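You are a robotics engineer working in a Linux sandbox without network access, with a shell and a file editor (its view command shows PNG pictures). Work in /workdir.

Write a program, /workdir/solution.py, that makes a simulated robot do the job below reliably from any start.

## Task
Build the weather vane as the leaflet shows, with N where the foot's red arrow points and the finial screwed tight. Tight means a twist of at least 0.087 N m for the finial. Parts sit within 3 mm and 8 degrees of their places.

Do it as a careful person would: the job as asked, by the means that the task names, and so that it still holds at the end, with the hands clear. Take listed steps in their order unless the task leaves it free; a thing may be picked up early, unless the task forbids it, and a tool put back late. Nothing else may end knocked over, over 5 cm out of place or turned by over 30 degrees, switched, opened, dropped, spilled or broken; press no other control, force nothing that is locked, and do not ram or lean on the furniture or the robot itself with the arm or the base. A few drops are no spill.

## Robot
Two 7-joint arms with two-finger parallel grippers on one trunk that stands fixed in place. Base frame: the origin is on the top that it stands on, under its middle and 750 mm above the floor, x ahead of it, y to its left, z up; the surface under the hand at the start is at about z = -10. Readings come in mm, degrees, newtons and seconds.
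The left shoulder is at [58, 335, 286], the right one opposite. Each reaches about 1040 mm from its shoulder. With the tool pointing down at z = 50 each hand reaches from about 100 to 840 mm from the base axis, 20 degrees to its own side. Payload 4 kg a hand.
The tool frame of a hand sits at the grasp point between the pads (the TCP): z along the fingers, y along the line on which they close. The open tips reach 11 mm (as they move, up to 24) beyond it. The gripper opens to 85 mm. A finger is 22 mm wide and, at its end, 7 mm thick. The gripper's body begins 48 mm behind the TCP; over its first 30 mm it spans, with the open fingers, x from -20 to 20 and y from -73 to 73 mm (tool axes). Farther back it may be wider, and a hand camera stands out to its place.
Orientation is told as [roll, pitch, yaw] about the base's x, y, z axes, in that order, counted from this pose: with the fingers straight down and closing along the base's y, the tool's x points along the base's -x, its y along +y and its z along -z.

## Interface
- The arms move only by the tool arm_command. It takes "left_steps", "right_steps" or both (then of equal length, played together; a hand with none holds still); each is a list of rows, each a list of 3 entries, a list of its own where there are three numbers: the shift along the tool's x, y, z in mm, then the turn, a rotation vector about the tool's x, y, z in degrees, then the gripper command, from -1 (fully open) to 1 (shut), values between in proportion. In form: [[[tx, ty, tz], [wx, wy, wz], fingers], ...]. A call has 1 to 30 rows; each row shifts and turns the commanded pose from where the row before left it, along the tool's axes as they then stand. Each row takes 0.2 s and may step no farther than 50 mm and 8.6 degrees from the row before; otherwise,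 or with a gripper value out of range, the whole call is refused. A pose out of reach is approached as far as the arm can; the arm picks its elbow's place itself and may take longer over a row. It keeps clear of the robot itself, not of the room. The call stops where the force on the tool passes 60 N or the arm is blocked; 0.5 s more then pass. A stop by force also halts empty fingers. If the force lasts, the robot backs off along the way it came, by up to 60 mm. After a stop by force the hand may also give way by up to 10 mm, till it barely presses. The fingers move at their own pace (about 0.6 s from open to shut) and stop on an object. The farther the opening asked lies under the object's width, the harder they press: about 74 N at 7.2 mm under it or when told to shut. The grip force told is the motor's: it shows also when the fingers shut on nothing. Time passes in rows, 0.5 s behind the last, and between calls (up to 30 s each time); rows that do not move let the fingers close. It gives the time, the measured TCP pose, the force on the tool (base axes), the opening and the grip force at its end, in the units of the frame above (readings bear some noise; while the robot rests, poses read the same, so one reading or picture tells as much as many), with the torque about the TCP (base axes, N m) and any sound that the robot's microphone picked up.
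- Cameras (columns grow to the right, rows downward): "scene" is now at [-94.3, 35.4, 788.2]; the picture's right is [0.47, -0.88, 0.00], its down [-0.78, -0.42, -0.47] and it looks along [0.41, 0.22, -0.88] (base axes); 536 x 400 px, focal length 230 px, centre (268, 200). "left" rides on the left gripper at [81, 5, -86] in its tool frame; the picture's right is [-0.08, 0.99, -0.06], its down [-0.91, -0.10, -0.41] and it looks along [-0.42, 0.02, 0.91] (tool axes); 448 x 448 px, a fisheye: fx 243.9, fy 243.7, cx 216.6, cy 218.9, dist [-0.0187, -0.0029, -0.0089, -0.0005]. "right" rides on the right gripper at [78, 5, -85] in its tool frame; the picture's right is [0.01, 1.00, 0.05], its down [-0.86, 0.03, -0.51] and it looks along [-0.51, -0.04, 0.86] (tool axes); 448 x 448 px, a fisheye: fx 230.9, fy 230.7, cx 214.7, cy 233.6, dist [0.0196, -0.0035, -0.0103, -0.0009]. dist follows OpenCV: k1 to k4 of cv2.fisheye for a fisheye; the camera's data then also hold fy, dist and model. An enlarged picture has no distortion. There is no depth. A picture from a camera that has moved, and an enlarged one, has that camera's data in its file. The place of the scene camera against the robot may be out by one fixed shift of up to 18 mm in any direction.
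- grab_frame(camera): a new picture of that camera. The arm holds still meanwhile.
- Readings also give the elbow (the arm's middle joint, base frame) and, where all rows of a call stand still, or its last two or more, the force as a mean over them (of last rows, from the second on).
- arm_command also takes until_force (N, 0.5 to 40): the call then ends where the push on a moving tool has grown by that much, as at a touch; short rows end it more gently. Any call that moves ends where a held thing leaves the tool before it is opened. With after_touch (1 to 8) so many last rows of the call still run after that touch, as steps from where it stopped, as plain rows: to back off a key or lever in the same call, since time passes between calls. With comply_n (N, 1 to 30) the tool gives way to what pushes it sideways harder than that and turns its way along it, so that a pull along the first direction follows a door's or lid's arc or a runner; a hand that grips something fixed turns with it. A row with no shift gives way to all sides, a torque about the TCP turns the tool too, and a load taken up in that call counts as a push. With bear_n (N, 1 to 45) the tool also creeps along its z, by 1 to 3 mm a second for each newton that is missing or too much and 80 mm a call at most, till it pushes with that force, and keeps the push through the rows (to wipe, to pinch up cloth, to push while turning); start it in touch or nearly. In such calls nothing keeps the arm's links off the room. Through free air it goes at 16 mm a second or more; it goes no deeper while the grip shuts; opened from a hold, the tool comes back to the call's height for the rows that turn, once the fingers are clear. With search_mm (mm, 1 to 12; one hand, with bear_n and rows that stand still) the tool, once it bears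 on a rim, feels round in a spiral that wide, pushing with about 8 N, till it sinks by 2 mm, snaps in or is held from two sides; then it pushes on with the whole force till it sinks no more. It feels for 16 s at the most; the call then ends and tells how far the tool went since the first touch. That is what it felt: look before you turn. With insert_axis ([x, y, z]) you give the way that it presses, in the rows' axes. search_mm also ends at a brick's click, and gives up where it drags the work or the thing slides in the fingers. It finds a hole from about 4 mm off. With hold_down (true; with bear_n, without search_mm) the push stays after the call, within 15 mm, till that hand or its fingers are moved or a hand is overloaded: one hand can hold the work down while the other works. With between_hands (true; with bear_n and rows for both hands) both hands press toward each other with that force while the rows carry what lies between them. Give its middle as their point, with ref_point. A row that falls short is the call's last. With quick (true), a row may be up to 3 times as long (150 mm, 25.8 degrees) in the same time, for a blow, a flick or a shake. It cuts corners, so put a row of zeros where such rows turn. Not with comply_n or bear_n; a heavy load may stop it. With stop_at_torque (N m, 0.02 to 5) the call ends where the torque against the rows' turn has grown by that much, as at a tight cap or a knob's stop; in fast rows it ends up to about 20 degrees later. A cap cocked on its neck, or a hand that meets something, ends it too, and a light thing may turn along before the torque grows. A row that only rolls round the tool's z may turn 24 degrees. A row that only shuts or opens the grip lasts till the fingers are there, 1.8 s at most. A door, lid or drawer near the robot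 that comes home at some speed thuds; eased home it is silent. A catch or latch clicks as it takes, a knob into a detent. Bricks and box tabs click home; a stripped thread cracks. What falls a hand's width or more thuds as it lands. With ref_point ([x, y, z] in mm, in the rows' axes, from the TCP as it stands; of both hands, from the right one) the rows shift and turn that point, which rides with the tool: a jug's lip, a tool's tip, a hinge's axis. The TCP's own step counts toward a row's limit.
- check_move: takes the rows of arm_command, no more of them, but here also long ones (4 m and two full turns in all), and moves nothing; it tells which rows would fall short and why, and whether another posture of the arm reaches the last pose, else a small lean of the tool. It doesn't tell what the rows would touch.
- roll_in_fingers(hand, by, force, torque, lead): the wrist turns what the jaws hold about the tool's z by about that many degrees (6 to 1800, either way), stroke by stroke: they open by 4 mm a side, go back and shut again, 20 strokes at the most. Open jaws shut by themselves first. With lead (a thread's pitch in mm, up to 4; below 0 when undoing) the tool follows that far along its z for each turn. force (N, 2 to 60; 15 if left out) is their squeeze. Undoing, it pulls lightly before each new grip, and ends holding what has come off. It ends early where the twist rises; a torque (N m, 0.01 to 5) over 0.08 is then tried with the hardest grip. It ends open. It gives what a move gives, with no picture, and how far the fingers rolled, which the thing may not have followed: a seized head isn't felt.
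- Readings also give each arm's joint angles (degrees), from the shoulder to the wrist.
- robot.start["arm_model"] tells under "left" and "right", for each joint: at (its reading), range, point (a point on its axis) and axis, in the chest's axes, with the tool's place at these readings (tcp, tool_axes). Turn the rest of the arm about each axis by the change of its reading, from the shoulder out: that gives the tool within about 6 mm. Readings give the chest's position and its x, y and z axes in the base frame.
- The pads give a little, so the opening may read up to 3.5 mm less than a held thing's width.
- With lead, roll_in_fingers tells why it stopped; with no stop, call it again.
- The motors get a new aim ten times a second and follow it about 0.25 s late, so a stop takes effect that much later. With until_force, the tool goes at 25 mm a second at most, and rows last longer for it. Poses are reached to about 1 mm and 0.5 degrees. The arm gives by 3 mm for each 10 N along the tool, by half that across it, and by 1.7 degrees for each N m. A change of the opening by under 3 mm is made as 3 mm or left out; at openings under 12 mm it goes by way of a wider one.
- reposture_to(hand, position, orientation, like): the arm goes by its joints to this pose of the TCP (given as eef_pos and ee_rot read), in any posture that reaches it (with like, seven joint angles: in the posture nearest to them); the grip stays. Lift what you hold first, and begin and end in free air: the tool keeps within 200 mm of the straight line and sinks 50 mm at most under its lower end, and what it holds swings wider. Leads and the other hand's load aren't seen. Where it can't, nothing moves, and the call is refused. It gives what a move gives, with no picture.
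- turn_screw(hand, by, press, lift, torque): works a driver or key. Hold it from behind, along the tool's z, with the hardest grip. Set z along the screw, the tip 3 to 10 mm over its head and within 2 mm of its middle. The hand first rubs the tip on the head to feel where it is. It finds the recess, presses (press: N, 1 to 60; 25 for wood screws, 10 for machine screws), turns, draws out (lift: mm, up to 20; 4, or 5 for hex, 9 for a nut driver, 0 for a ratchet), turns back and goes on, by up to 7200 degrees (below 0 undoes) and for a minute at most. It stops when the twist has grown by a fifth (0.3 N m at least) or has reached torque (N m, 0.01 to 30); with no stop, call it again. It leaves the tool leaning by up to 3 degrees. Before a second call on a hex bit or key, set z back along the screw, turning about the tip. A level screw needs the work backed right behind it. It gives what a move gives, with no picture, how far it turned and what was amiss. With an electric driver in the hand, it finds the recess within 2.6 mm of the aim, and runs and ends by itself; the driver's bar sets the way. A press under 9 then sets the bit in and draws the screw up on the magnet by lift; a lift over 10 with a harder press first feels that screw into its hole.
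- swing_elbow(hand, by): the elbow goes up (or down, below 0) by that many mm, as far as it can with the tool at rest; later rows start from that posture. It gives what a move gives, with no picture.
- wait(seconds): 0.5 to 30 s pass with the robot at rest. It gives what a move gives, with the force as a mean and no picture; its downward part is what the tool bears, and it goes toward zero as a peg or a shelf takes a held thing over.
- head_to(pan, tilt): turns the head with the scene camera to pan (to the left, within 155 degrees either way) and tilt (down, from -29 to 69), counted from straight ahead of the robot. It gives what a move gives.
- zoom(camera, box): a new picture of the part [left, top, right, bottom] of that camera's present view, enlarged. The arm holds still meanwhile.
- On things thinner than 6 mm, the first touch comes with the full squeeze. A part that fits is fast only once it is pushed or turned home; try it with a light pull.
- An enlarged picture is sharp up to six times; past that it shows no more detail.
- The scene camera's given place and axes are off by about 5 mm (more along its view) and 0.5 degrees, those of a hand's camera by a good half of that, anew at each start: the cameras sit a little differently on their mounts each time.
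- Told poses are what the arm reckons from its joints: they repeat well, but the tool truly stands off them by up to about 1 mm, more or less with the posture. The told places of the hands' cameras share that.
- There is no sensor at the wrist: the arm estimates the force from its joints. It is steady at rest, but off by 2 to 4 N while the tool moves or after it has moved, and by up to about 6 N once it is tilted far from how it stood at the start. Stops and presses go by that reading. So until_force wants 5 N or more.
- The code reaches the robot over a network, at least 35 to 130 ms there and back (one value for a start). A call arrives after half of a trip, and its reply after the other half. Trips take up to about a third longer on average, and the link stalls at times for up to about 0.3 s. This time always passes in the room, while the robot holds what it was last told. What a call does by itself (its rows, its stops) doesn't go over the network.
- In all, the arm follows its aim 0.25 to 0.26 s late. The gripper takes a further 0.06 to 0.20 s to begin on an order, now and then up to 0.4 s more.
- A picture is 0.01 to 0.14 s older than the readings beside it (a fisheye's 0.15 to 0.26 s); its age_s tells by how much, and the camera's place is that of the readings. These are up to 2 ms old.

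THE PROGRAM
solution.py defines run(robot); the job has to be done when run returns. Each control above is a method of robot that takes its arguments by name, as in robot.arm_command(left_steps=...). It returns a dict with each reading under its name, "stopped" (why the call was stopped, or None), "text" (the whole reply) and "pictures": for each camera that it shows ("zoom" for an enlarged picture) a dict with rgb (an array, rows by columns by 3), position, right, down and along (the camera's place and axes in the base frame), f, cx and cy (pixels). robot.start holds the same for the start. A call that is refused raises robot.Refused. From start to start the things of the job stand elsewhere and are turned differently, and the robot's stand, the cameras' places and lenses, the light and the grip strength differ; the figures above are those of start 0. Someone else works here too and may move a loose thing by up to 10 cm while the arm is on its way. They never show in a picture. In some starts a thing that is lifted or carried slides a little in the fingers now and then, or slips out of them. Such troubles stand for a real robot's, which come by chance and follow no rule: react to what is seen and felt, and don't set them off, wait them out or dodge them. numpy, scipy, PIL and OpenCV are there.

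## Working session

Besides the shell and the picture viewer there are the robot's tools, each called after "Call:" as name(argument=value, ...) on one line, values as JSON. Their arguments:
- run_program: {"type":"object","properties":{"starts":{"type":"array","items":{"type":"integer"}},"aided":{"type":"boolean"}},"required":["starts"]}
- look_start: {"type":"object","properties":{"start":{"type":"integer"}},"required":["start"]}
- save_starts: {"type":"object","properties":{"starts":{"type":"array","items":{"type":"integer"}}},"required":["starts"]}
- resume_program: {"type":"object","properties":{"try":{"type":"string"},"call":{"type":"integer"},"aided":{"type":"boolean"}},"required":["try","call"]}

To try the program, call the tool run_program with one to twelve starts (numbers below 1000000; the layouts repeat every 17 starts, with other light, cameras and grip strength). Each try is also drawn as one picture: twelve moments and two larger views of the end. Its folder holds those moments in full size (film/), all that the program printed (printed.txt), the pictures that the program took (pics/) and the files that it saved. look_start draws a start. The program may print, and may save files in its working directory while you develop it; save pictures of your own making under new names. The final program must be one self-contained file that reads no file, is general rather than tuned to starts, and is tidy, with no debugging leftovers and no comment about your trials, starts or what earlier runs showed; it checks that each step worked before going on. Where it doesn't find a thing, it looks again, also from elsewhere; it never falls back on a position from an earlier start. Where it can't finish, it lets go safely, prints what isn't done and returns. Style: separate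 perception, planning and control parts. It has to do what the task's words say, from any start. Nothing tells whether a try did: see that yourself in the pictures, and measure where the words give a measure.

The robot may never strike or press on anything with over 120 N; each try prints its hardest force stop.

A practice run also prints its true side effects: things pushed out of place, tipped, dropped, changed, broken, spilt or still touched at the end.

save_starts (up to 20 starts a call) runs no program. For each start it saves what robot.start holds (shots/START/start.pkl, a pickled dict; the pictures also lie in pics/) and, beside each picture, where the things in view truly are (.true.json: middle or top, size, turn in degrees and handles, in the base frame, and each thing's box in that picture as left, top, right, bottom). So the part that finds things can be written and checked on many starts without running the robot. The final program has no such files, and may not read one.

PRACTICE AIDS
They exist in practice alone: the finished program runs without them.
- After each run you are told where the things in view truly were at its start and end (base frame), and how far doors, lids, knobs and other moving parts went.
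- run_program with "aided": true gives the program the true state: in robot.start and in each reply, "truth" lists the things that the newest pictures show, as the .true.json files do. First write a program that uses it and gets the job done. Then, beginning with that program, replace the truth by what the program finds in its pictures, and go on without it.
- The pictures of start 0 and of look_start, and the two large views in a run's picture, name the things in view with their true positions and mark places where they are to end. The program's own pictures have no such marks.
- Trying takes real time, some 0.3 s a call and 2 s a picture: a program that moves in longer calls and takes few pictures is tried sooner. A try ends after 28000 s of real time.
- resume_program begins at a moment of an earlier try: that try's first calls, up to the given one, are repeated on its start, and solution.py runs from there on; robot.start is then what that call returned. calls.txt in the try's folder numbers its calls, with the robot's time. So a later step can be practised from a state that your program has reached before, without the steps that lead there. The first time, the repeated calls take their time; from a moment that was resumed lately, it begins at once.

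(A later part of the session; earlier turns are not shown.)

```bash
cd /workdir && cat src/d1_kinematics.py src/d2_plan.py src/d3_grasp.py
```

```text
# =============================================================================
# Planning
# =============================================================================

REST = np.array([0.0, -25, 0, 42, 0, 100, 0])   # the posture of an idle arm, drawn up over its shoulder
JOINT_MARGIN = 4.0
STRAIGHTEST_ELBOW = 14.0
ROUTE_CLEARANCE = 10.0
ARM_CLEARANCE = 12.0


@lru_cache(maxsize=None)
def hand_spheres(gap):
    """Spheres (x, y, z, radius) that cover the hand at this opening, in the tool frame."""
    tip, side = tip_reach(gap), gap / 2
    half = [(x, side + 3.5 + back / 14, tip - back, 4.5 + back / 14)
            for x in (-6.5, 0, 6.5) for back in (5, 12, 20, 29)]
    half += [(x, side + y, tip - 1, 1) for x in (-10, 10) for y in (1, 6)]
    half += [(x, side + 13, tip - 42, 12) for x in (-8, 8)]
    half += [(x, (side + 22) * (1 - t) + (44 + side * 0.4) * t, (tip - 50) * (1 - t) - (62 + side * 0.5) * t, 12)
             for x in (-5, 5) for t in (0, 0.33, 0.67, 1)]
    half += [(x, y, z, 13) for x in (-8, 8) for y, z in ((8, -60), (26, -62), (12, -82), (32, -82))]
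    half += [(-46, 7, z, 14) for z in (-94, -112)] + [(-52, 12, -89, 7)]
    half += [(62, 25, -163, 28)]
    spheres = half + [(x, -y, z, r) for x, y, z, r in half]
    spheres += [(0, 0, z, 42) for z in (-122, -150)] + [(0, 0, z, 45) for z in (-185, -220, -255)]
    spheres += [(0, 0, -305, 55), (55, 3, -116, 14), (84, 5, -100, 23), (62, 0, -163, 28)]
    return np.array(spheres, float)


class Arm:
    """One arm's kinematics. Postures are rows of seven joint angles."""

    SWIVELS = (0, 25, -25, 50, -50, 75, -75)

    def __init__(self, model, chest):
        self.limits = np.array(model["range"], float).T
        self.limits[0, 3] = STRAIGHTEST_ELBOW
        self.points = placed(chest, np.array(model["point"], float))
        self.axes = unit(np.array(model["axis"], float) @ chest[:3, :3].T)
        self.tool = shift(model["tcp"])
        self.tool[:3, :3] = Rotation.from_matrix(np.transpose(model["tool_axes"])).as_matrix()
        self.tool = chest @ self.tool
        self.points, self.axes, self.tool = (a[0] for a in self.chain(-np.array([model["at"]])))
        self.signs = np.sign(self.axes[range(7), [2, 1, 2, 1, 2, 1, 2]])
        self.shoulder = np.append(self.points[0, :2], self.points[1, 2])
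        self.upper, self.fore, self.hand = np.diff(np.append(self.points[1::2, 2], self.tool[2, 3]))
        self.shunned = []   # postures at which something has gone wrong
        foot = self.shoulder * [1, 1, 0]
        self.column = [rod(foot, self.shoulder, 48, 45), box(shift(foot), (-52, -52, -20), (52, 52, 5))]

    def chain(self, postures):
        """Each posture's joint points, joint axes and tool pose."""
        link = np.tile(np.eye(4), (len(postures), 1, 1))
        points, axes = [], []
        for point, axis, angle in zip(self.points, self.axes, postures.T):
            points.append(link[:, :3, :3] @ point + link[:, :3, 3])
            axes.append(link[:, :3, :3] @ axis)
            joint = turn(axis, angle)
            joint[:, :3, 3] = point - joint[:, :3, :3] @ point
            link = link @ joint
        return np.stack(points, 1), np.stack(axes, 1), link @ self.tool

    def margin(self, postures):
        """The angle left to the nearest joint stop."""
        return np.minimum(postures - self.limits[0], self.limits[1] - postures).min(-1)

    def follow(self, postures, tools, rounds=4):
        """The postures that reach the tool poses by the least change, and their misses."""
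        weights = np.array([1, 1, 1, 5, 5, 5.0])
        for _ in range(rounds):
            points, axes, now = self.chain(postures)
            miss = step_between(now, tools) * weights
            rates = np.concatenate([np.radians(np.cross(axes, now[:, None, :3, 3] - points)), axes], 2) * weights
            gram = np.swapaxes(rates, 1, 2) @ rates + 0.01 * np.eye(6)
            postures = postures + np.clip(rates @ np.linalg.solve(gram, miss[..., None]), -20, 20)[..., 0]
        return postures, length(miss)

    def solve(self, tools, swivel):
        """Postures for tool poses with the elbow swivelled from its top place, for both wrist flips.

        The few mm by which the joints' axes miss one another are left out. NaN is out of reach.
        """
        span = tools[:, :3, 3] - self.hand * tools[:, :3, 2] - self.shoulder
        distance, along = length(span), unit(span)
        cosine = (distance ** 2 - self.upper ** 2 - self.fore ** 2) / (2 * self.upper * self.fore)
        bend = np.arccos(np.where(np.abs(cosine) < 1, cosine, np.nan))
        rise = np.arctan2(self.fore * np.sin(bend), self.upper + self.fore * np.cos(bend))[:, None]
        up = unit(Z - along * along[:, 2:])
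        out = np.cos(np.radians(swivel)) * up + np.sin(np.radians(swivel)) * np.cross(along, up)
        upper, hinge = np.cos(rise) * along + np.sin(rise) * out, np.cross(out, along)
        upper_axes = np.stack([np.cross(hinge, upper), hinge, upper], 2)
        fore_axes = upper_axes @ turn(Y, np.degrees(bend))[:, :3, :3]

        def both_zyz(r):
            angles = np.degrees(np.stack([np.arctan2(r[:, 1, 2], r[:, 0, 2]), np.arccos(np.clip(r[:, 2, 2], -1, 1)),
                                          np.arctan2(r[:, 2, 1], -r[:, 2, 0])], 1))
            return angles, (angles * [1, -1, 1] + [360, 180, 360]) % 360 - 180

        plain, flipped = both_zyz(upper_axes)
        shoulder = np.where(np.abs(plain[:, 2:]) < 110, plain, flipped)
        wrists = both_zyz(np.swapaxes(fore_axes, 1, 2) @ tools[:, :3, :3] @ self.tool[:3, :3].T)
        return [np.column_stack([shoulder, np.degrees(bend), wrist]) * self.signs for wrist in wrists]

    def solids(self, posture):
        """The arm as an obstacle for the other one."""
        points, _, tool = (a[0] for a in self.chain(posture[None]))
        return self.column + [rod(points[1], points[3], 62, 50), rod(points[3], points[5], 55, 45),
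                              box(tool, (-60, -75, -350), (105, 75, 25), 30)]

    def link_clearance(self, postures, solids):
        """How far the upper arm and forearm keep from the solids, and the hand from the upper arm."""
        points, _, tool = self.chain(postures)
        share = np.linspace(0.15, 1, 7)[:, None]
        upper, fore = (points[:, [a]] * (1 - share) + points[:, [b]] * share for a, b in ((1, 3), (3, 5)))
        hand = placed(tool, np.array([[0, 0, -20], [0, 35, -70], [0, -35, -70], [65, 0, -105], [45, 0, -165.0]]))
        inner = length(hand[:, :, None] - upper[:, None]).min((1, 2)) - 92
        return np.minimum(inner, clearance(np.concatenate([upper, fore], 1), np.repeat([58, 50], 7), solids))

    def reach(self, tools, solids, near, ways=None, stiffness=1.0):
        """The best posture for each tool pose and what it costs (infinite: there is none).

        `stiffness` weighs the change from the posture `near`.
        With `ways`, the tool also has to go straight along these, and the postures are those at their ends.
        """
        best, costs = np.zeros((len(tools), 7)), np.full(len(tools), np.inf)
        for swivel in self.SWIVELS:
            todo = np.flatnonzero(costs > abs(swivel) / 25 + 0.5)
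            for postures in self.solve(tools[todo], swivel):
                left, cost = todo, np.zeros(len(todo))
                for share in (0,) if ways is None else (0, 0.5, 1):
                    if share and len(left):
                        postures, misses = self.follow(postures, shift(share * ways[left]) @ tools[left])
                        cost[misses > 3] = np.inf
                    margin = self.margin(postures)
                    strain = (abs(swivel) / 25 + np.maximum(20 - margin, 0) / 8 + np.maximum(np.abs(postures[:, 0]) - 105, 0) / 12
                              + stiffness * np.abs(postures - near).max(1) / 200
                              + 4 * sum(np.abs(postures - shunned).max(1) < 35 for shunned in self.shunned))
                    good = (margin > JOINT_MARGIN) & (np.maximum(cost, strain) < costs[left])
                    room = self.link_clearance(postures[good], solids)
                    cost[good] = np.maximum(cost[good], strain[good] + (40 - room) / 10)
                    good[good] = (room > ARM_CLEARANCE) & (cost[good] < costs[left[good]])
                    left, cost, postures = left[good], cost[good], postures[good]
                best[left], costs[left] = postures, cost
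        return best, costs

    def room(self, postures, spheres, solids, floor):
        """How far the whole arm, with these spheres on its tool, keeps from solids and floor."""
        centres = placed(self.chain(postures)[2], spheres[:, :3])
        return np.minimum.reduce([clearance(centres, spheres[:, 3], solids + self.column),
                                  self.link_clearance(postures, solids),
                                  (centres[..., 2] - spheres[:, 3]).min(1) - floor])

    def route(self, start, end, spheres, solids, floor, corridor):
        """Postures that lead clear of everything from start to end with the tool in the corridor, or None.

        Trees of free legs are grown from both ends till they meet; then corners are cut.
        """
        ends, chance = np.array([start, end]), np.random.default_rng(0)
        tight = self.room(ends, spheres, solids, floor) - 2
        places = self.chain(ends)[2][:, :3, 3]

        def furthest(a, b):
            """The posture up to which the leg from a to b is free: b itself, if all of it is."""
            leg = np.linspace(a, b, int(np.abs(b - a).max() / 1.5) + 2)
            away = np.abs(leg[:, None] - ends).max(2)
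            needed = np.minimum(tight + away / 5, ROUTE_CLEARANCE + np.minimum(away / 8, 10)).min(1)
            blocked = self.room(leg, spheres, solids, floor) < needed
            blocked |= distance(self.chain(leg)[2][:, :3, 3], corridor) > 0
            return leg[int(0.7 * blocked.argmax())] if blocked.any() else b

        def grow(tree, aim):
            branch = min(tree, key=lambda each: length(each[-1] - aim))
            tree.append(branch + [furthest(branch[-1], aim)])
            return tree[-1]

        def some_posture(spread):
            """A posture somewhere between the ends, with the tool roughly over the straight line."""
            share = np.clip(chance.uniform(-0.3, 1.3), 0, 1)
            posture = [1 - share, share] @ ends + chance.normal(0, spread, (1, 7))
            tool = self.chain(posture)[2]
            tool[0, :3, 3] = [1 - share, share] @ places + chance.normal(0, 3 * spread, 3) + chance.uniform(0, 250) * Z
            low, high = self.limits + [[JOINT_MARGIN], [-JOINT_MARGIN]]
            return np.clip(self.follow(posture, tool, 6)[0][0], low, high)

        trees, aim = ([[start]], [[end]]), end
        for attempt in range(500):
            first = grow(trees[attempt % 2], aim)
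            second = grow(trees[1 - attempt % 2], first[-1])
            if second[-1] is first[-1]:
                break
            aim = some_posture(min(attempt / 2, 70) * chance.random())
        else:
            return None
        way = (first + second[-2::-1])[::(-1) ** attempt]
        for _ in range(4):
            ahead = [stop for a, b in zip(way, way[1:]) for stop in np.linspace(a, b, 4)[1:]]
            way = way[:1]
            while ahead:
                last = next((i for i in range(len(ahead))[::-1] if furthest(way[0], ahead[i]) is ahead[i]), 0)
                way, ahead = [ahead[last]] + way, ahead[last + 1:]
        return way[1:]


LOOSE_HEIGHT = 65.0   # no loose part stands taller than this


def transit_floor(scene):
    """The height that a travelling hand keeps above: that of whatever may stand about unseen."""
    return scene.table + (290 if scene.leaflet is None or "foot" not in scene.poses else LOOSE_HEIGHT)


def obstacles(scene, hand, *but, other_posture=REST):
    """All that a hand must keep off, with the other arm at rest unless its posture is given."""
    return scene.solids(*but) + hand.other.arm.solids(other_posture)


def plan_way(scene, hand, posture):
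    """The postures by which a hand gets to a posture, or None. A load is kept as low and near as can be."""
    solids = obstacles(scene, hand, other_posture=hand.other.posture)
    axes = scene.poses.get("foot", np.eye(4))
    ends = placed(inverse(axes), hand.arm.chain(np.array([hand.posture, posture]))[2][:, :3, 3])
    corridors = [box(axes, ends.min(0) - leeway, ends.max(0) + leeway) for leeway in (80, 180, 2000)[0 if hand.load else 2:]]
    ways = (hand.arm.route(hand.posture, posture, hand.spheres(scene), solids, transit_floor(scene), corridor)
            for corridor in corridors)
    return next((way for way in ways if way is not None), None)


def other_bearings(bearings, direction):
    """The bearings that differ from a direction."""
    return bearings[turn(Z, bearings)[:, :2, 0] @ unit(direction[:2]) < 0.9]


def plan_views(scene, hand, target, bearings, slants, ranges, *but, aside=0):
    """(cost, posture) from which the hand's camera sees the target, the best first.

    The camera stands at one of the bearings from the target, slanted from the vertical, and looks
    past it by the angle `aside`.
    """
    choices = np.array(list(itertools.product(bearings, slants, ranges, (0, 90, -90, 180))), float)
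    bearing, slant, span, roll = choices.T
    eyes = shift(target) @ turn(Z, bearing) @ turn(Y, slant) @ shift(span[:, None] * Z) @ turn(Z, roll)
    tools = eyes @ turn(X, aside) @ turn(Y, 15) @ TOOL_DOWN @ shift(-hand.camera.mount[:3, 3])
    solids, spheres = obstacles(scene, hand), hand.spheres(scene)
    postures, costs = hand.arm.reach(tools, solids, hand.posture)
    costs += np.abs(slant - slants[0]) / 20 + np.abs(span - ranges[0]) / 100
    good = np.flatnonzero(np.isfinite(costs))
    screens = [solid for name in scene.poses if name not in but for solid in scene.solids_of(name, scene.poses[name])]
    good = good[~obstructed(eyes[good, :3, 3], target, screens + scene.fixtures() + hand.arm.column + hand.other.arm.column, 12)]
    good = good[hand.arm.room(postures[good], spheres, solids, transit_floor(scene)) > 20] if len(good) else good
    return [(costs[i], postures[i]) for i in good[np.argsort(costs[good])][:4]]


# Where a part can be pinched: the point between the pads, the line on which they close, the width there,
# how far that point lies within the pads' edges, and how much less it is liked.
Pinch = namedtuple("Pinch", "point axis width inset cost")
PINCHES = {
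    "rain cone": [Pinch((0, 0, 6.5), Y, 52, 3.4, 0)],
    "short sleeve": [Pinch((0, 0, 13), Y, 26, 7, 0)],
    "compass cross": [Pinch((0, 0, 19.5), Y, 26, 5.5, 0), Pinch((55, 0, 6.5), Y, 11.8, 3.6, 2)],
    "copper ball": [Pinch((0, 0, 15), Y, 36, 8, 0)],
    "long sleeve": [Pinch((0, 0, 30), Y, 18, 9, 0), Pinch((0, 0, 28), Y, 18, 6, 0.5)],
    "bearing ring": [Pinch((0, 0, 6.5), Y, 28, 3.6, 0)],
    "fish vane": [Pinch((0, 0, 15), Y, 22, 8, 0), Pinch((30, 0, 13), Z, 7.2, 4, 2)],
    "finial": [Pinch((0, 0, 8.5), Y, 28, 5, 0), Pinch((0, 0, 11), Y, 28, 2.4, 0.5)],
    **{name: [Pinch((0, 0, 41), Y, 8, 11, 0), Pinch((0, 0, 14), X, 32, 4, 2)] for name in LETTERS},
}
PLAY = 16.0        # the jaws open this much wider than the part
HOVER = 80.0       # a hand halts this far from a part on the table
HEADROOM = 25.0    # and holds a part this far over what it goes on
REGRASP_COST = 7.0

# The tool's pose in the part's axes, the width and cost of the pinch, and the least room that the fingers want.
Grasp = namedtuple("Grasp", "tool width cost room", defaults=[1.2])
# A hand at a part. It comes from the posture, which holds the tool off by the vector `way`.
Stance = namedtuple("Stance", "cost hand grasp pose way posture")
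Move = namedtuple("Move", "cost name take put mounts")


def part_spheres(shape, pose):
    """Spheres (x, y, z, radius) that cover a part."""
    points = np.concatenate([piece * share + piece.mean(0) * (1 - share) for piece in shape.pieces for share in (1, 0.6, 0.2)])
    cells = np.unique(np.round(points / 20), axis=0, return_inverse=True)[1].ravel()
    groups = [points[cells == cell] for cell in range(cells.max() + 1)]
    centres = np.array([(group.min(0) + group.max(0)) / 2 for group in groups])
    return np.column_stack([placed(pose, centres), [length(g - c).max() for g, c in zip(groups, centres)]])


def list_grasps(scene, name):
    """Each pinch, with the hand tilted all round and the pads on it by their middle or by a corner."""
    grasps = []
    for point, axis, width, inset, cost in PINCHES[name]:
        width *= scene.scale
        frame = shift(np.multiply(point, scene.scale)) @ turn(np.cross(Y, axis), 90)
        options = list(itertools.product(range(-180, 180, 9), (0, 180), sorted({0, 11 - inset, inset - 11})))
        tools = np.array([frame @ turn(Z, flip) @ turn(Y, tilt) @ TOOL_DOWN @ shift((across, 0, inset - tip_reach(width)))
                          for tilt, flip, across in options])
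        spheres = hand_spheres(round(width + 8))
        free = clearance(placed(tools, spheres[:, :3]), spheres[:, 3], scene.solids_of(name, np.eye(4))) > 1
        grasps += [Grasp(tool, width, cost + abs(across) / 20) for tool, (_, flip, across), ok in zip(tools, options, free)
                   if ok and not (flip and name in ROUND)]
    return grasps


def mounting_rise(scene, name):
    """How far above its place a part is free of what it goes on."""
    carrier, place = STEPS[name]
    return ((SPINDLE_TOP if carrier == "foot" else TENON_TOP) - place[2, 3]) * scene.scale


def rise_left(scene, name, pose):
    """How far a part that is caught on its carrier has to rise to be free; None if it isn't there."""
    offset = (pose - scene.goal(name))[:3, 3] if STEPS[name][0] in ["foot"] + scene.mounted else np.full(3, np.inf)
    return max(mounting_rise(scene, name) - offset[2], HOVER - HEADROOM) if length(offset[:2]) < 5 else None


def crowding(scene, name, tools, spheres, solids, least):
    """What it costs to have a hand at each of these poses, for want of room; infinite where it has less than the least."""
    centres, radii = placed(tools, spheres[:, :3]), spheres[:, 3]
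    height, fingers, vane = centres[..., 2] - radii - scene.table, radii < 7, scene.vane(name)
    close = np.minimum(height[:, fingers].min(1), clearance(centres[:, fingers], radii[fingers], vane))
    wide = np.minimum.reduce([height[:, ~fingers].min(1), clearance(centres[:, ~fingers], radii[~fingers], vane),
                              clearance(centres, radii, solids)])
    return np.where((close > least) & (wide > 2 * least), np.maximum(16 - wide, 0) ** 2 / 50, np.inf)


def plan_stances(scene, hand, name, pose, grasps, rise=None, near=None):
    """For each grasp, the hand's best stance at a part: on the table, or on its carrier if its rise is given.

    `near` is the posture from or to which the part is carried.
    """
    near, stiffness = (hand.posture, 1) if near is None else (near, 3)
    poses = pose @ symmetries(name)
    owners = np.repeat(np.arange(len(grasps)), len(poses))
    tools = np.concatenate([poses @ grasp.tool for grasp in grasps])
    widths = np.array([grasp.width for grasp in grasps])[owners]
    gaze = np.degrees(np.arccos(tools[:, 2, :3] @ unit(hand.camera.mount[:3, 3] - 20 * Z)))
    costs = np.array([grasp.cost for grasp in grasps])[owners] + ((180 - lean(tools)) / 70) ** 2 + np.maximum(gaze - 45, 0) / 20
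    costs[(np.abs(tools[:, 2, 1]) > 0.2) | (tools[:, 2, 2] > 0.05)] = np.inf
    if name == "finial" and rise:
        costs[(lean(tools) < 175) | (length((tools - pose)[:, :2, 3]) > 2.5)] = np.inf
    others = obstacles(scene, hand, name, "foot", *scene.mounted) + hand.arm.column
    all_solids = obstacles(scene, hand, name)
    load = part_spheres(scene.shapes[name], pose)
    best = [Stance(np.inf, hand, grasp, None, None, None) for grasp in grasps]
    upward = np.tile(Z * (rise + HEADROOM if rise else HOVER), (len(tools), 1))
    for extra, ways in enumerate([upward] if rise else [upward, HOVER * unit(0.2 * Z - tools[:, :3, 2])]):
        total = np.where(costs + extra < np.array([s.cost for s in best])[owners], costs + extra, np.inf)
        for share, width in itertools.product((0, 1, 0.15, 0.35, 0.65), set(widths)):
            left = np.flatnonzero(np.isfinite(total) & (widths == width))
            for gap in (width + PLAY, width + 2)[:1 + (share == 0)]:
                squeeze = crowding(scene, name, shift(share * ways[left]) @ tools[left], hand_spheres(round(gap)), others,
                                   grasps[0].room)
                total[left] = np.maximum(total[left], costs[left] + extra + squeeze)
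            room = clearance(load[:, :3] + share * ways[left, None], load[:, 3], others)
            total[left[room < min(3, clearance(load[None, :, :3], load[:, 3], others)[0] - 1)]] = np.inf
        left = np.flatnonzero(np.isfinite(total))
        postures, effort = hand.arm.reach(tools[left], all_solids, near, ways[left], stiffness)
        for index, cost, posture in zip(left, total[left] + effort, postures):
            if cost < best[owners[index]].cost:
                best[owners[index]] = Stance(cost, hand, grasps[owners[index]], poses[index % len(poses)], ways[index], posture)
    return best


def staging_poses(scene, hands, name):
    """Poses on free spots of the table in which a part can be put down to be taken anew."""
    spots = table_grid(scene.poses["foot"][:3, 3], 700, 20).reshape(-1, 3)
    spots = spots[scene.on_table(spots, scene.shapes[name].radius + 90)]
    tall = scene.fixtures() + scene.vane(name) + [solid for hand in hands for solid in hand.arm.column]
    room = np.min([distance(spots + 15 * Z, solid) for solid in scene.solids(name)], 0) - scene.shapes[name].radius
    air = np.min([distance(spots + 90 * Z, solid) for solid in tall], 0)
    worth = np.where(room > 20, np.minimum(room, 100) + np.minimum(air, 200) / 2, -np.inf)
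    worth -= length(spots - scene.poses["foot"][:3, 3]) / 10 + np.maximum(100 - spots[:, 0], 0)
    strain = [np.maximum(np.abs(length((spots - hand.arm.shoulder)[:, :2]) - 500) - 100, 0) / 3 for hand in hands]
    chosen = {np.argmax(worth - each) for each in strain + [sum(strain)]}
    rotations = list(turn(Z, np.arange(0, 360 / len(symmetries(name)), 45)))
    before = scene.poses.get(name, scene.last_seen.get(name))
    if lean(before) > 45:
        rest = max(resting_turns(name), key=lambda each: (each @ symmetries(name))[:, 2].dot(before[2]).max())
        rotations += list(turn(Z, np.arange(0, 360, 60)) @ rest)
    return [scene.resting(name, rotation, spots[index]) for index in chosen for rotation in rotations]


def plan_move(scene, hands, name, aside=False):
    """The next move of a part, from the table or the hand that holds it, toward its place or just aside; or None."""
    def stances(pose, rise=None, hands=hands, grasps=list_grasps(scene, name), near=None):
        return [stance for hand in hands for stance in plan_stances(scene, hand, name, pose, grasps, rise, near)]

    def cheapest(takes, puts, onward):
        take, put = min(zip(takes, puts), key=lambda pair: pair[0].cost + pair[1].cost)
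        return Move(take.cost + put.cost + onward, name, take, put, onward == 0)

    holder = next((hand for hand in hands if hand.load == name), None)
    held = dict(hands=[holder], grasps=[Grasp(inverse(holder.hold), holder.width, 0, 0)], near=holder.posture) if holder else {}
    start = None if holder else (scene.poses[name], rise_left(scene, name, scene.poses[name]))
    takes = [Stance(0, holder, None, None, None, None)] if holder else stances(*start)
    if aside:
        moves = [cheapest(takes, stances(stage, **held), REGRASP_COST) for stage in staging_poses(scene, hands, name)]
    else:
        goal = scene.goal(name), mounting_rise(scene, name)
        moves = [cheapest(takes, stances(*goal, **held), 0)]
        if moves[0].cost > min(take.cost for take in takes) + REGRASP_COST + 3:
            stages, mountings = staging_poses(scene, hands, name), stances(*goal)
            options = [stances(stage) for stage in stages]
            last_moves = [cheapest(option, mountings, REGRASP_COST).cost for option in options]
            for stage, option, last in zip(stages, options, last_moves):
                onward = min(last, *(cheapest(option, *later).cost + REGRASP_COST for later in zip(options, last_moves)))
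                moves.append(cheapest(takes, stances(stage, **held) if holder else option, onward))
    move = min(moves, key=lambda each: each.cost)
    if np.isinf(move.cost):
        return None
    return move if holder else move._replace(
        take=stances(*start, [move.take.hand], [move.take.grasp], move.put.posture)[0])


def parts_in_the_way(scene, hands, name):
    """The loose parts that this one, at its place, would touch or make hard to take."""
    def taking_cost(scene, part):
        return min(stance.cost for hand in hands
                   for stance in plan_stances(scene, hand, part, scene.poses[part], list_grasps(scene, part)))

    later = copy(scene)
    later.poses, later.mounted = {**scene.poses, name: scene.goal(name)}, scene.mounted + [name]
    spheres = part_spheres(scene.shapes[name], scene.goal(name))
    for part in later.loose_parts(later.middle(name), scene.shapes[name].radius + 110):
        room = clearance(spheres[None, :, :3], spheres[:, 3], scene.solids_of(part, scene.poses[part]))[0]
        if room < 2 or name not in ROUND and taking_cost(later, part) > taking_cost(scene, part) + 3:
            yield part


def plan_step(scene, hands, name):
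    """The next move for a step of the leaflet, or None. What is in its way is moved aside first."""
    load = next((hand.load for hand in hands if hand.load), None)
    if load:
        return plan_move(scene, hands, load, aside=load != name)
    if name not in scene.poses:
        return None
    neighbours = scene.loose_parts(scene.middle(name), scene.shapes[name].radius + 80)
    neighbours += scene.loose_parts(scene.goal(name)[:3, 3], 160)
    for part in itertools.chain(parts_in_the_way(scene, hands, name), [name], (n for n in neighbours if n != name)):
        move = plan_move(scene, hands, part, aside=part != name)
        if move:
            return move
    return None
```

```bash
cd /workdir && cat src/e1_control.py src/f1_lookout.py
```

```text
# =============================================================================
# Control
# =============================================================================

FULL_OPENING = 85.0


class Setback(Exception):
    """A step has not worked."""


class Link:
    """The robot's controls, with the newest readings kept."""

    def __init__(self, robot):
        self.robot, self.readings = robot, dict(robot.start)

    def call(self, control, **arguments):
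        try:
            reply = getattr(self.robot, control)(**arguments)
        except self.robot.Refused as refusal:
            raise Setback(f"{control} was refused: {refusal}") from refusal
        self.readings.update(reply)
        return reply


class Camera:
    """The scene camera, or that of a hand."""

    def __init__(self, link, name, hand=None):
        self.link, self.name, self.hand = link, name, hand
        self.correction = np.eye(4)
        self.last = None
        self.wide()
        self.mount = inverse(hand.pose) @ self.last.told if hand else None

    def develop(self, data):
        covers = [(hand_shape(round(min(self.hand.gap, FULL_OPENING))), self.hand.pose)] if self.hand else []
        return Picture(data, self.correction, covers)

    def wide(self):
        self.last = self.develop(self.link.call("grab_frame", camera=self.name)["pictures"][self.name])
        return self.last

    def close_up(self, points, margin):
        """An enlarged picture of the points and so many mm round them."""
        pose = (self.hand.pose @ self.mount if self.hand else self.last.told) @ self.correction
        local = placed(inverse(pose), np.reshape(points, (-1, 3)))
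        pixels = self.last.project(local, self.last.pose)
        border = self.last.focal * margin / length(local)[:, None]
        size = self.last.size
        low, high = np.clip([(pixels - border).min(0), (pixels + border).max(0)], 0, size)
        half = size / 2 * np.clip(((high - low) / size).max(), 1 / 6, 0.5)
        middle = np.clip((low + high) / 2, half, size - half)
        frame = np.concatenate([middle - half, middle + half]).round(1).tolist()
        return self.develop(self.link.call("zoom", camera=self.name, box=frame)["pictures"]["zoom"])


class Hand:
    """One arm with its gripper and camera.

    `load` names the part that it holds, `hold` is that part's pose in the tool and `width` its width there.
    """

    def __init__(self, link, side):
        self.link, self.side, self.other = link, side, None
        chest = shift(link.readings["chest position"])
        chest[:3, :3] = np.transpose(link.readings["chest axes"])
        self.arm = Arm(link.readings["arm_model"][side], chest)
        self.aim, self.opening = self.pose, FULL_OPENING
        self.load, self.hold, self.width = None, None, None
        self.camera = Camera(link, side, self)

    def reading(self, name):
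        return np.array(self.link.readings[f"{self.side}_{name}"], float)

    @property
    def pose(self):
        pose = shift(self.reading("eef_pos"))
        pose[:3, :3] = Rotation.from_euler("xyz", self.reading("ee_rot"), degrees=True).as_matrix()
        return pose @ TOOL_DOWN

    @property
    def posture(self):
        return self.reading("joint angles")

    @property
    def gap(self):
        return float(self.reading("finger_gap"))

    @property
    def pinches(self):
        """Whether the jaws press on something between them."""
        return self.reading("finger_force") > 1.5 and self.gap > 2

    def spheres(self, scene):
        """Spheres in the tool frame that cover the hand and its load."""
        own = hand_spheres(round(self.width if self.load else min(self.gap, FULL_OPENING)))
        return own if self.load is None else np.concatenate([own, part_spheres(scene.shapes[self.load], self.hold)])

    def travel(self, posture):
        """Goes by the joints straight to a posture, in legs so short that the tool hardly swings out."""
        halfway = (self.posture + posture) / 2
        start, middle, tool = self.arm.chain(np.array([self.posture, halfway, posture]))[2]
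        swing, span = (middle - (start + tool) / 2)[:3, 3], np.abs(posture - self.posture).max()
        reply = None
        if span < 100 and length(swing) < 100 and swing[2] > -25:
            angles = Rotation.from_matrix((tool @ TOOL_DOWN)[:3, :3]).as_euler("xyz", degrees=True)
            with suppress(Setback):
                reply = self.link.call("reposture_to", hand=self.side, position=tool[:3, 3].tolist(),
                                       orientation=angles.tolist(), like=posture.tolist())
        if reply is None and span > 12:
            self.travel(halfway)
            return self.travel(posture)
        self.aim = self.pose
        if reply is None or reply["stopped"] or np.abs(posture - self.posture).max() > max(span / 3, 12):
            raise Setback(f"the {self.side} arm has not got on its way")
        self.aim = tool

    def play(self, steps, **options):
        """Plays these steps (shift and turn in the tool's axes) with the jaws at their opening."""
        fingers = float(np.clip(1 - 2 * self.opening / FULL_OPENING, -1, 1))
        rows = [[step[:3].tolist(), step[3:].tolist(), fingers] for step in steps]
        reply = self.link.call("arm_command", **{f"{self.side}_steps": rows}, **options)
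        if reply["stopped"] or options.keys() & {"bear_n", "comply_n"}:
            self.aim = self.pose
        return reply["stopped"]

    def glide(self, target, stride=20, **options):
        """Goes straight to the target. Returns whether it has been stopped short."""
        poses = between(self.aim, target, stride, 6)
        for first in range(0, len(poses), 30):
            way = np.array([self.aim] + poses[first:first + 30])
            self.aim = way[-1]
            if self.play(step_between(np.eye(4), inverse(way[:-1]) @ way[1:]), **options):
                return True
        return False

    def feel(self, target, stride, force):
        """Goes gently toward the target and eases off if it meets this force. Returns whether it has."""
        if self.glide(target, stride, until_force=force):
            return True
        is_held_back = length((self.pose - self.aim)[:3, 3]) > 4
        if is_held_back:
            self.glide(self.pose)
        return is_held_back

    def grip(self, opening):
        self.opening = opening
        self.play(np.zeros((1, 6)))

    def loosen(self):
        self.grip(self.width + PLAY - 4)

    def release(self):
        self.loosen()
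        self.load = None

    def press(self, force, **options):
        """Pushes straight down with this force. Returns why that has ended early, or None."""
        return self.play(np.zeros((8, 6)), bear_n=force, insert_axis=(-self.pose[2, :3]).tolist(), **options)

    def withdraw(self, target):
        """Goes gently back to the target. A load that is stuck is left where it is."""
        if self.feel(target, 5, 20):
            if self.load and self.pinches:
                self.loosen()
            self.feel(target, 5, 20)

    def wind(self, sense, force):
        """Rolls the tool about its z (sense 1 or -1) as far as the wrist goes, pushing with this force."""
        _, axes, tool = (a[0] for a in self.arm.chain(self.posture[None]))
        room = self.arm.limits[1, 6] - 12 - sense * (axes[6] @ tool[:3, 2]) * self.posture[6]
        self.play(np.tile([0, 0, 0, 0, 0, sense * room / 24], (24, 1)), bear_n=force)

    def screw(self, degrees, pitch, torque):
        """Turns what is between the jaws along its thread. Returns why that has ended early, or None."""
        reply = self.link.call("roll_in_fingers", hand=self.side, by=degrees, force=25, torque=torque, lead=pitch)
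        self.aim, self.opening = self.pose, self.gap
        return reply["stopped"]

    def settle(self, seconds=0.5):
        """Lets the arm come to rest, so that a picture and the readings agree."""
        self.link.call("wait", seconds=seconds)


# =============================================================================
# The job
# =============================================================================

# Views that tell the kit's size apart from the cameras' places: bearing, slant, range and angle aside.
FOOT_VIEWS = ((0, 15, 400, 0), (60, 55, 230, 0), (60, 40, 350, 28), (0, 65, 230, 0), (0, 35, 300, -28),
              (-60, 55, 230, 0), (-60, 40, 350, -28), (-90, 20, 330, 28), (90, 10, 520, 0))


class Lookout:
    """Moves the cameras about and keeps the scene up to date."""

    def __init__(self, link, hands, scene):
        self.link, self.hands, self.scene = link, hands, scene
        self.head = Camera(link, "scene")
        self.chance = np.random.default_rng(0)   # varies the views from one search to the next

    def lead(self, hand, posture):
        way = plan_way(self.scene, hand, posture)
        if way is None:
            hand.arm.shunned.append(posture)
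            raise Setback(f"the {hand.side} arm has no clear way")
        for stop in way:
            hand.travel(stop)

    def park(self, hand):
        if np.abs(hand.posture - REST).max() > 15:
            self.lead(hand, REST)

    def go(self, hand, posture):
        """Takes a hand to a posture, with the other arm out of the way."""
        self.park(hand.other)
        self.lead(hand, posture)

    def view(self, hands, target, bearings, slants, ranges, *but, aside=0):
        """Brings one of the hands' cameras to bear on the target. Returns that hand, or None."""
        options = [(cost + np.abs(hand.other.posture - REST).max() / 200, hand, posture) for hand in hands
                   for cost, posture in plan_views(self.scene, hand, target, bearings, slants, ranges, *but, aside=aside)]
        for _, hand, posture in sorted(options, key=lambda option: option[0])[:3]:
            with suppress(Setback):
                self.go(hand, posture)
                hand.settle()
                return hand
        return None

    def get_bearings(self):
        """Finds the leaflet and the foot, and measures the table, the kit's size and the cameras on the foot."""
        scene = self.scene
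        for hand in sorted(self.hands, key=lambda h: h.pose[1, 3] * h.arm.shoulder[1]):
            self.lead(hand, np.append(hand.posture[0], REST[1:]))
        for pan, tilt in ((0, 52), (25, 50), (-25, 50), (10, 40), (-10, 62), (50, 50), (-50, 50)):
            self.link.call("head_to", pan=pan, tilt=tilt)
            overview = self.head.wide()
            scene.leaflet = locate_leaflet(overview, scene.table, overview.eye, doubt=45)
            sightings = (find_foot(self.head.close_up([spot, spot + 100 * Z], 130), scene, spot)
                         for spot in red_spots(overview, scene))
            sighting = next(filter(None, sightings), None)
            if sighting and scene.leaflet is not None:
                break
        else:
            raise Setback("the foot and the leaflet are not both in sight")
        seeming_pose, seeming_scale = sighting
        scene.poses["foot"] = seeming_pose
        self.measure_foot()
        eye = scene.poses["foot"][:3, 3] + (overview.eye - seeming_pose[:3, 3]) * scene.scale / seeming_scale
        scene.leaflet = locate_leaflet(overview, scene.table, eye, doubt=10) or scene.leaflet

    def measure_foot(self):
        scene, views = self.scene, []
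        for hand in self.hands:
            home = np.degrees(np.arctan2(*(hand.arm.shoulder - scene.poses["foot"][:3, 3])[1::-1]))
            for side, slant, span, aside in FOOT_VIEWS:
                target = scene.poses["foot"][:3, 3] + 90 * Z
                if not self.view([hand], target, home + side + np.arange(-30, 31, 15), slant + np.array([0, -10, 10]),
                                 (span, span + 50, span + 110), "foot", aside=aside):
                    continue
                close = hand.camera.close_up(placed(scene.poses["foot"], scene.shapes["foot"].corners), 15 if views else 45)
                sighting = find_foot(close, scene, scene.poses["foot"][:3, 3])
                if sighting:
                    scene.poses["foot"] = sighting[0]
                    views.append((hand.side, close))
        if not views:
            raise Setback("the hands' cameras don't see the foot")
        foot, scale, corrections, supports = calibrate(views, scene.poses["foot"], 3.0)
        for hand in self.hands:
            if sum(good > LIKELY for (side, _), good in zip(views, supports) if side == hand.side) < 3:
                raise Setback(f"the {hand.side} camera can't be measured on the foot")
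            hand.camera.correction = corrections[hand.side]
        scene.poses["foot"], scene.table = foot, foot[2, 3]
        scene.resize(scale)

    def search(self, names, looks):
        """Looks over the table till these parts are in the scene: where they were last, and where it has looked least."""
        scene = self.scene
        grid = table_grid(scene.poses["foot"][:3, 3], 810, 30)
        traces = [scene.middle(name, scene.last_seen[name]) for name in names if name in scene.last_seen]
        promise = scene.on_table(grid) * (0.02 + sum(np.exp(-length((grid - trace)[..., :2]) / 130) for trace in traces))
        for solid in scene.fixtures() + [solid for hand in self.hands for solid in hand.arm.column]:
            promise[distance(grid + 20 * Z, solid) < 10] = 0
        for look in range(looks):
            if all(name in scene.poses for name in names):
                return
            target = grid.reshape(-1, 3)[(promise * cv2.GaussianBlur(promise, (0, 0), 5, borderType=cv2.BORDER_CONSTANT)).argmax()]
            hand = self.view(self.hands, target + 20 * Z, np.arange(0, 360, 30) + self.chance.uniform(0, 30),
                             self.chance.permutation([15, 30, 45]) if look > 2 else (15, 30, 45), (430, 350, 280))
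            promise[length(grid - target) < 70] *= 0.3
            if hand:
                picture = hand.camera.wide()
                points = grid.reshape(-1, 3)
                seen = picture.shows(points) & (unit(picture.eye - points)[:, 2] > 0.6)
                seen[seen] = ~obstructed(picture.eye, points[seen], self.screens(hand), 15)
                promise[seen.reshape(promise.shape)] *= 0.1
                self.take_stock(hand, picture, target, wanted=names)

    def screens(self, hand):
        """All known things that may stand before the table, seen from this hand."""
        return self.scene.solids() + hand.other.arm.solids(hand.other.posture) + hand.arm.solids(hand.posture)[:-1]

    def candidates(self, spot, size):
        """The parts up to this size that may be at a spot: those missing, and those that can have been moved there."""
        scene = self.scene
        names = [name for name in STEPS if name not in scene.poses] + scene.loose_parts(spot, 130)
        return [name for name in names if scene.shapes[name].radius < size and all(name != hand.load for hand in self.hands)]

    def take_stock(self, hand, picture, focus, reach=np.inf, wanted=()):
        """Enters what a wide picture newly shows within reach of the focus, till any wanted parts are all found."""
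        scene, tried, doubtful = self.scene, [], []

        def is_done():
            return wanted and all(name in scene.poses for name in wanted)

        while len(tried) < 16 and not is_done():
            solids = self.screens(hand) + [solid for f in doubtful for solid in scene.solids_of(f.name, f.pose)]
            spots = [(spot, radius) for spot, radius in unexplained_spots(picture, scene, solids)
                     if unit(picture.eye - spot)[2] > 0.55 and length(spot - focus) < reach + radius
                     and all(length(spot - old) > 15 for old in tried)]
            if not spots:
                break
            spot, radius = spots[0]
            tried.append(spot)
            close = hand.camera.close_up(spot, radius + 30)
            finding = identify(close, scene, spot, self.candidates(spot, 2 * radius + 25))
            if finding and is_beyond_doubt(close, finding) and finding.name not in scene.mounted:
                scene.enter(finding.name, finding.pose)
            elif finding and finding.support > 0.55:
                doubtful.append(finding)
        for finding in sorted(doubtful, key=merit, reverse=True):
            if not is_done() and not scene.accounts_for(finding.name, finding.pose):
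                self.look_closer(finding, picture.eye)

    def look_closer(self, finding, eye):
        """Looks at a doubtful finding from other sides, and enters it if there is no doubt left or two looks agree."""
        scene = self.scene
        for _ in range(2):
            middle, bearings, slants = scene.middle(finding.name, finding.pose), np.arange(0, 360, 20), (40, 30, 50)
            if finding.name in LETTERS and abs(finding.pose[2, 1]) < 0.5:
                bearings, slants = bearings[np.abs(turn(Z, bearings)[:, :3, 0] @ finding.pose[:3, 1]) > 0.8], (45, 38, 55)
            hand = self.view(self.hands, middle, other_bearings(bearings, eye - middle), slants, (260, 210, 330, 400))
            if hand is None:
                return
            names = self.candidates(middle, 130)
            close = hand.camera.close_up(middle, 25 + max((scene.shapes[name].radius for name in names), default=0))
            again = identify(close, scene, flattened(middle, close.eye, scene.table), names, 12)
            if again is None or again.support < LIKELY or again.name in scene.mounted:
                return
            agree = again.name == finding.name and length(scene.middle(again.name, again.pose) - middle) < 3
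            if is_beyond_doubt(close, again) or agree and is_legible(close, again):
                return scene.enter(again.name, again.pose)
            finding, eye = again, close.eye

    def inspect(self, name):
        """Looks from the side for a part on its carrier. Enters where it is, and returns whether that is its place."""
        scene, rise, goal = self.scene, mounting_rise(self.scene, name), self.scene.goal(name)
        corners, middle = placed(goal, scene.shapes[name].corners), scene.middle(name, goal)
        bearings = np.arange(0, 360, 15)
        if name in LETTERS:
            bearings = bearings[np.abs(turn(Z, bearings)[:, :3, 0] @ goal[:3, 1]) > 0.5]
        scene.poses[name] = goal
        for _ in range(4):
            hand = self.view(self.hands, middle, bearings, (60, 50, 70), (240, 300, 380), name, "foot", *scene.mounted)
            if hand is None:
                break
            picture = hand.camera.close_up([corners, corners + rise * Z], 10)
            finding = find_on_carrier(picture, scene, name, rise)
            if finding.support > LIKELY and finding.match.share_shown > 0.5:
                scene.poses[name] = finding.pose
                return is_home(name, finding.pose, goal)
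            bearings = other_bearings(bearings, picture.eye - middle)
        scene.remove(name)
        return False
```

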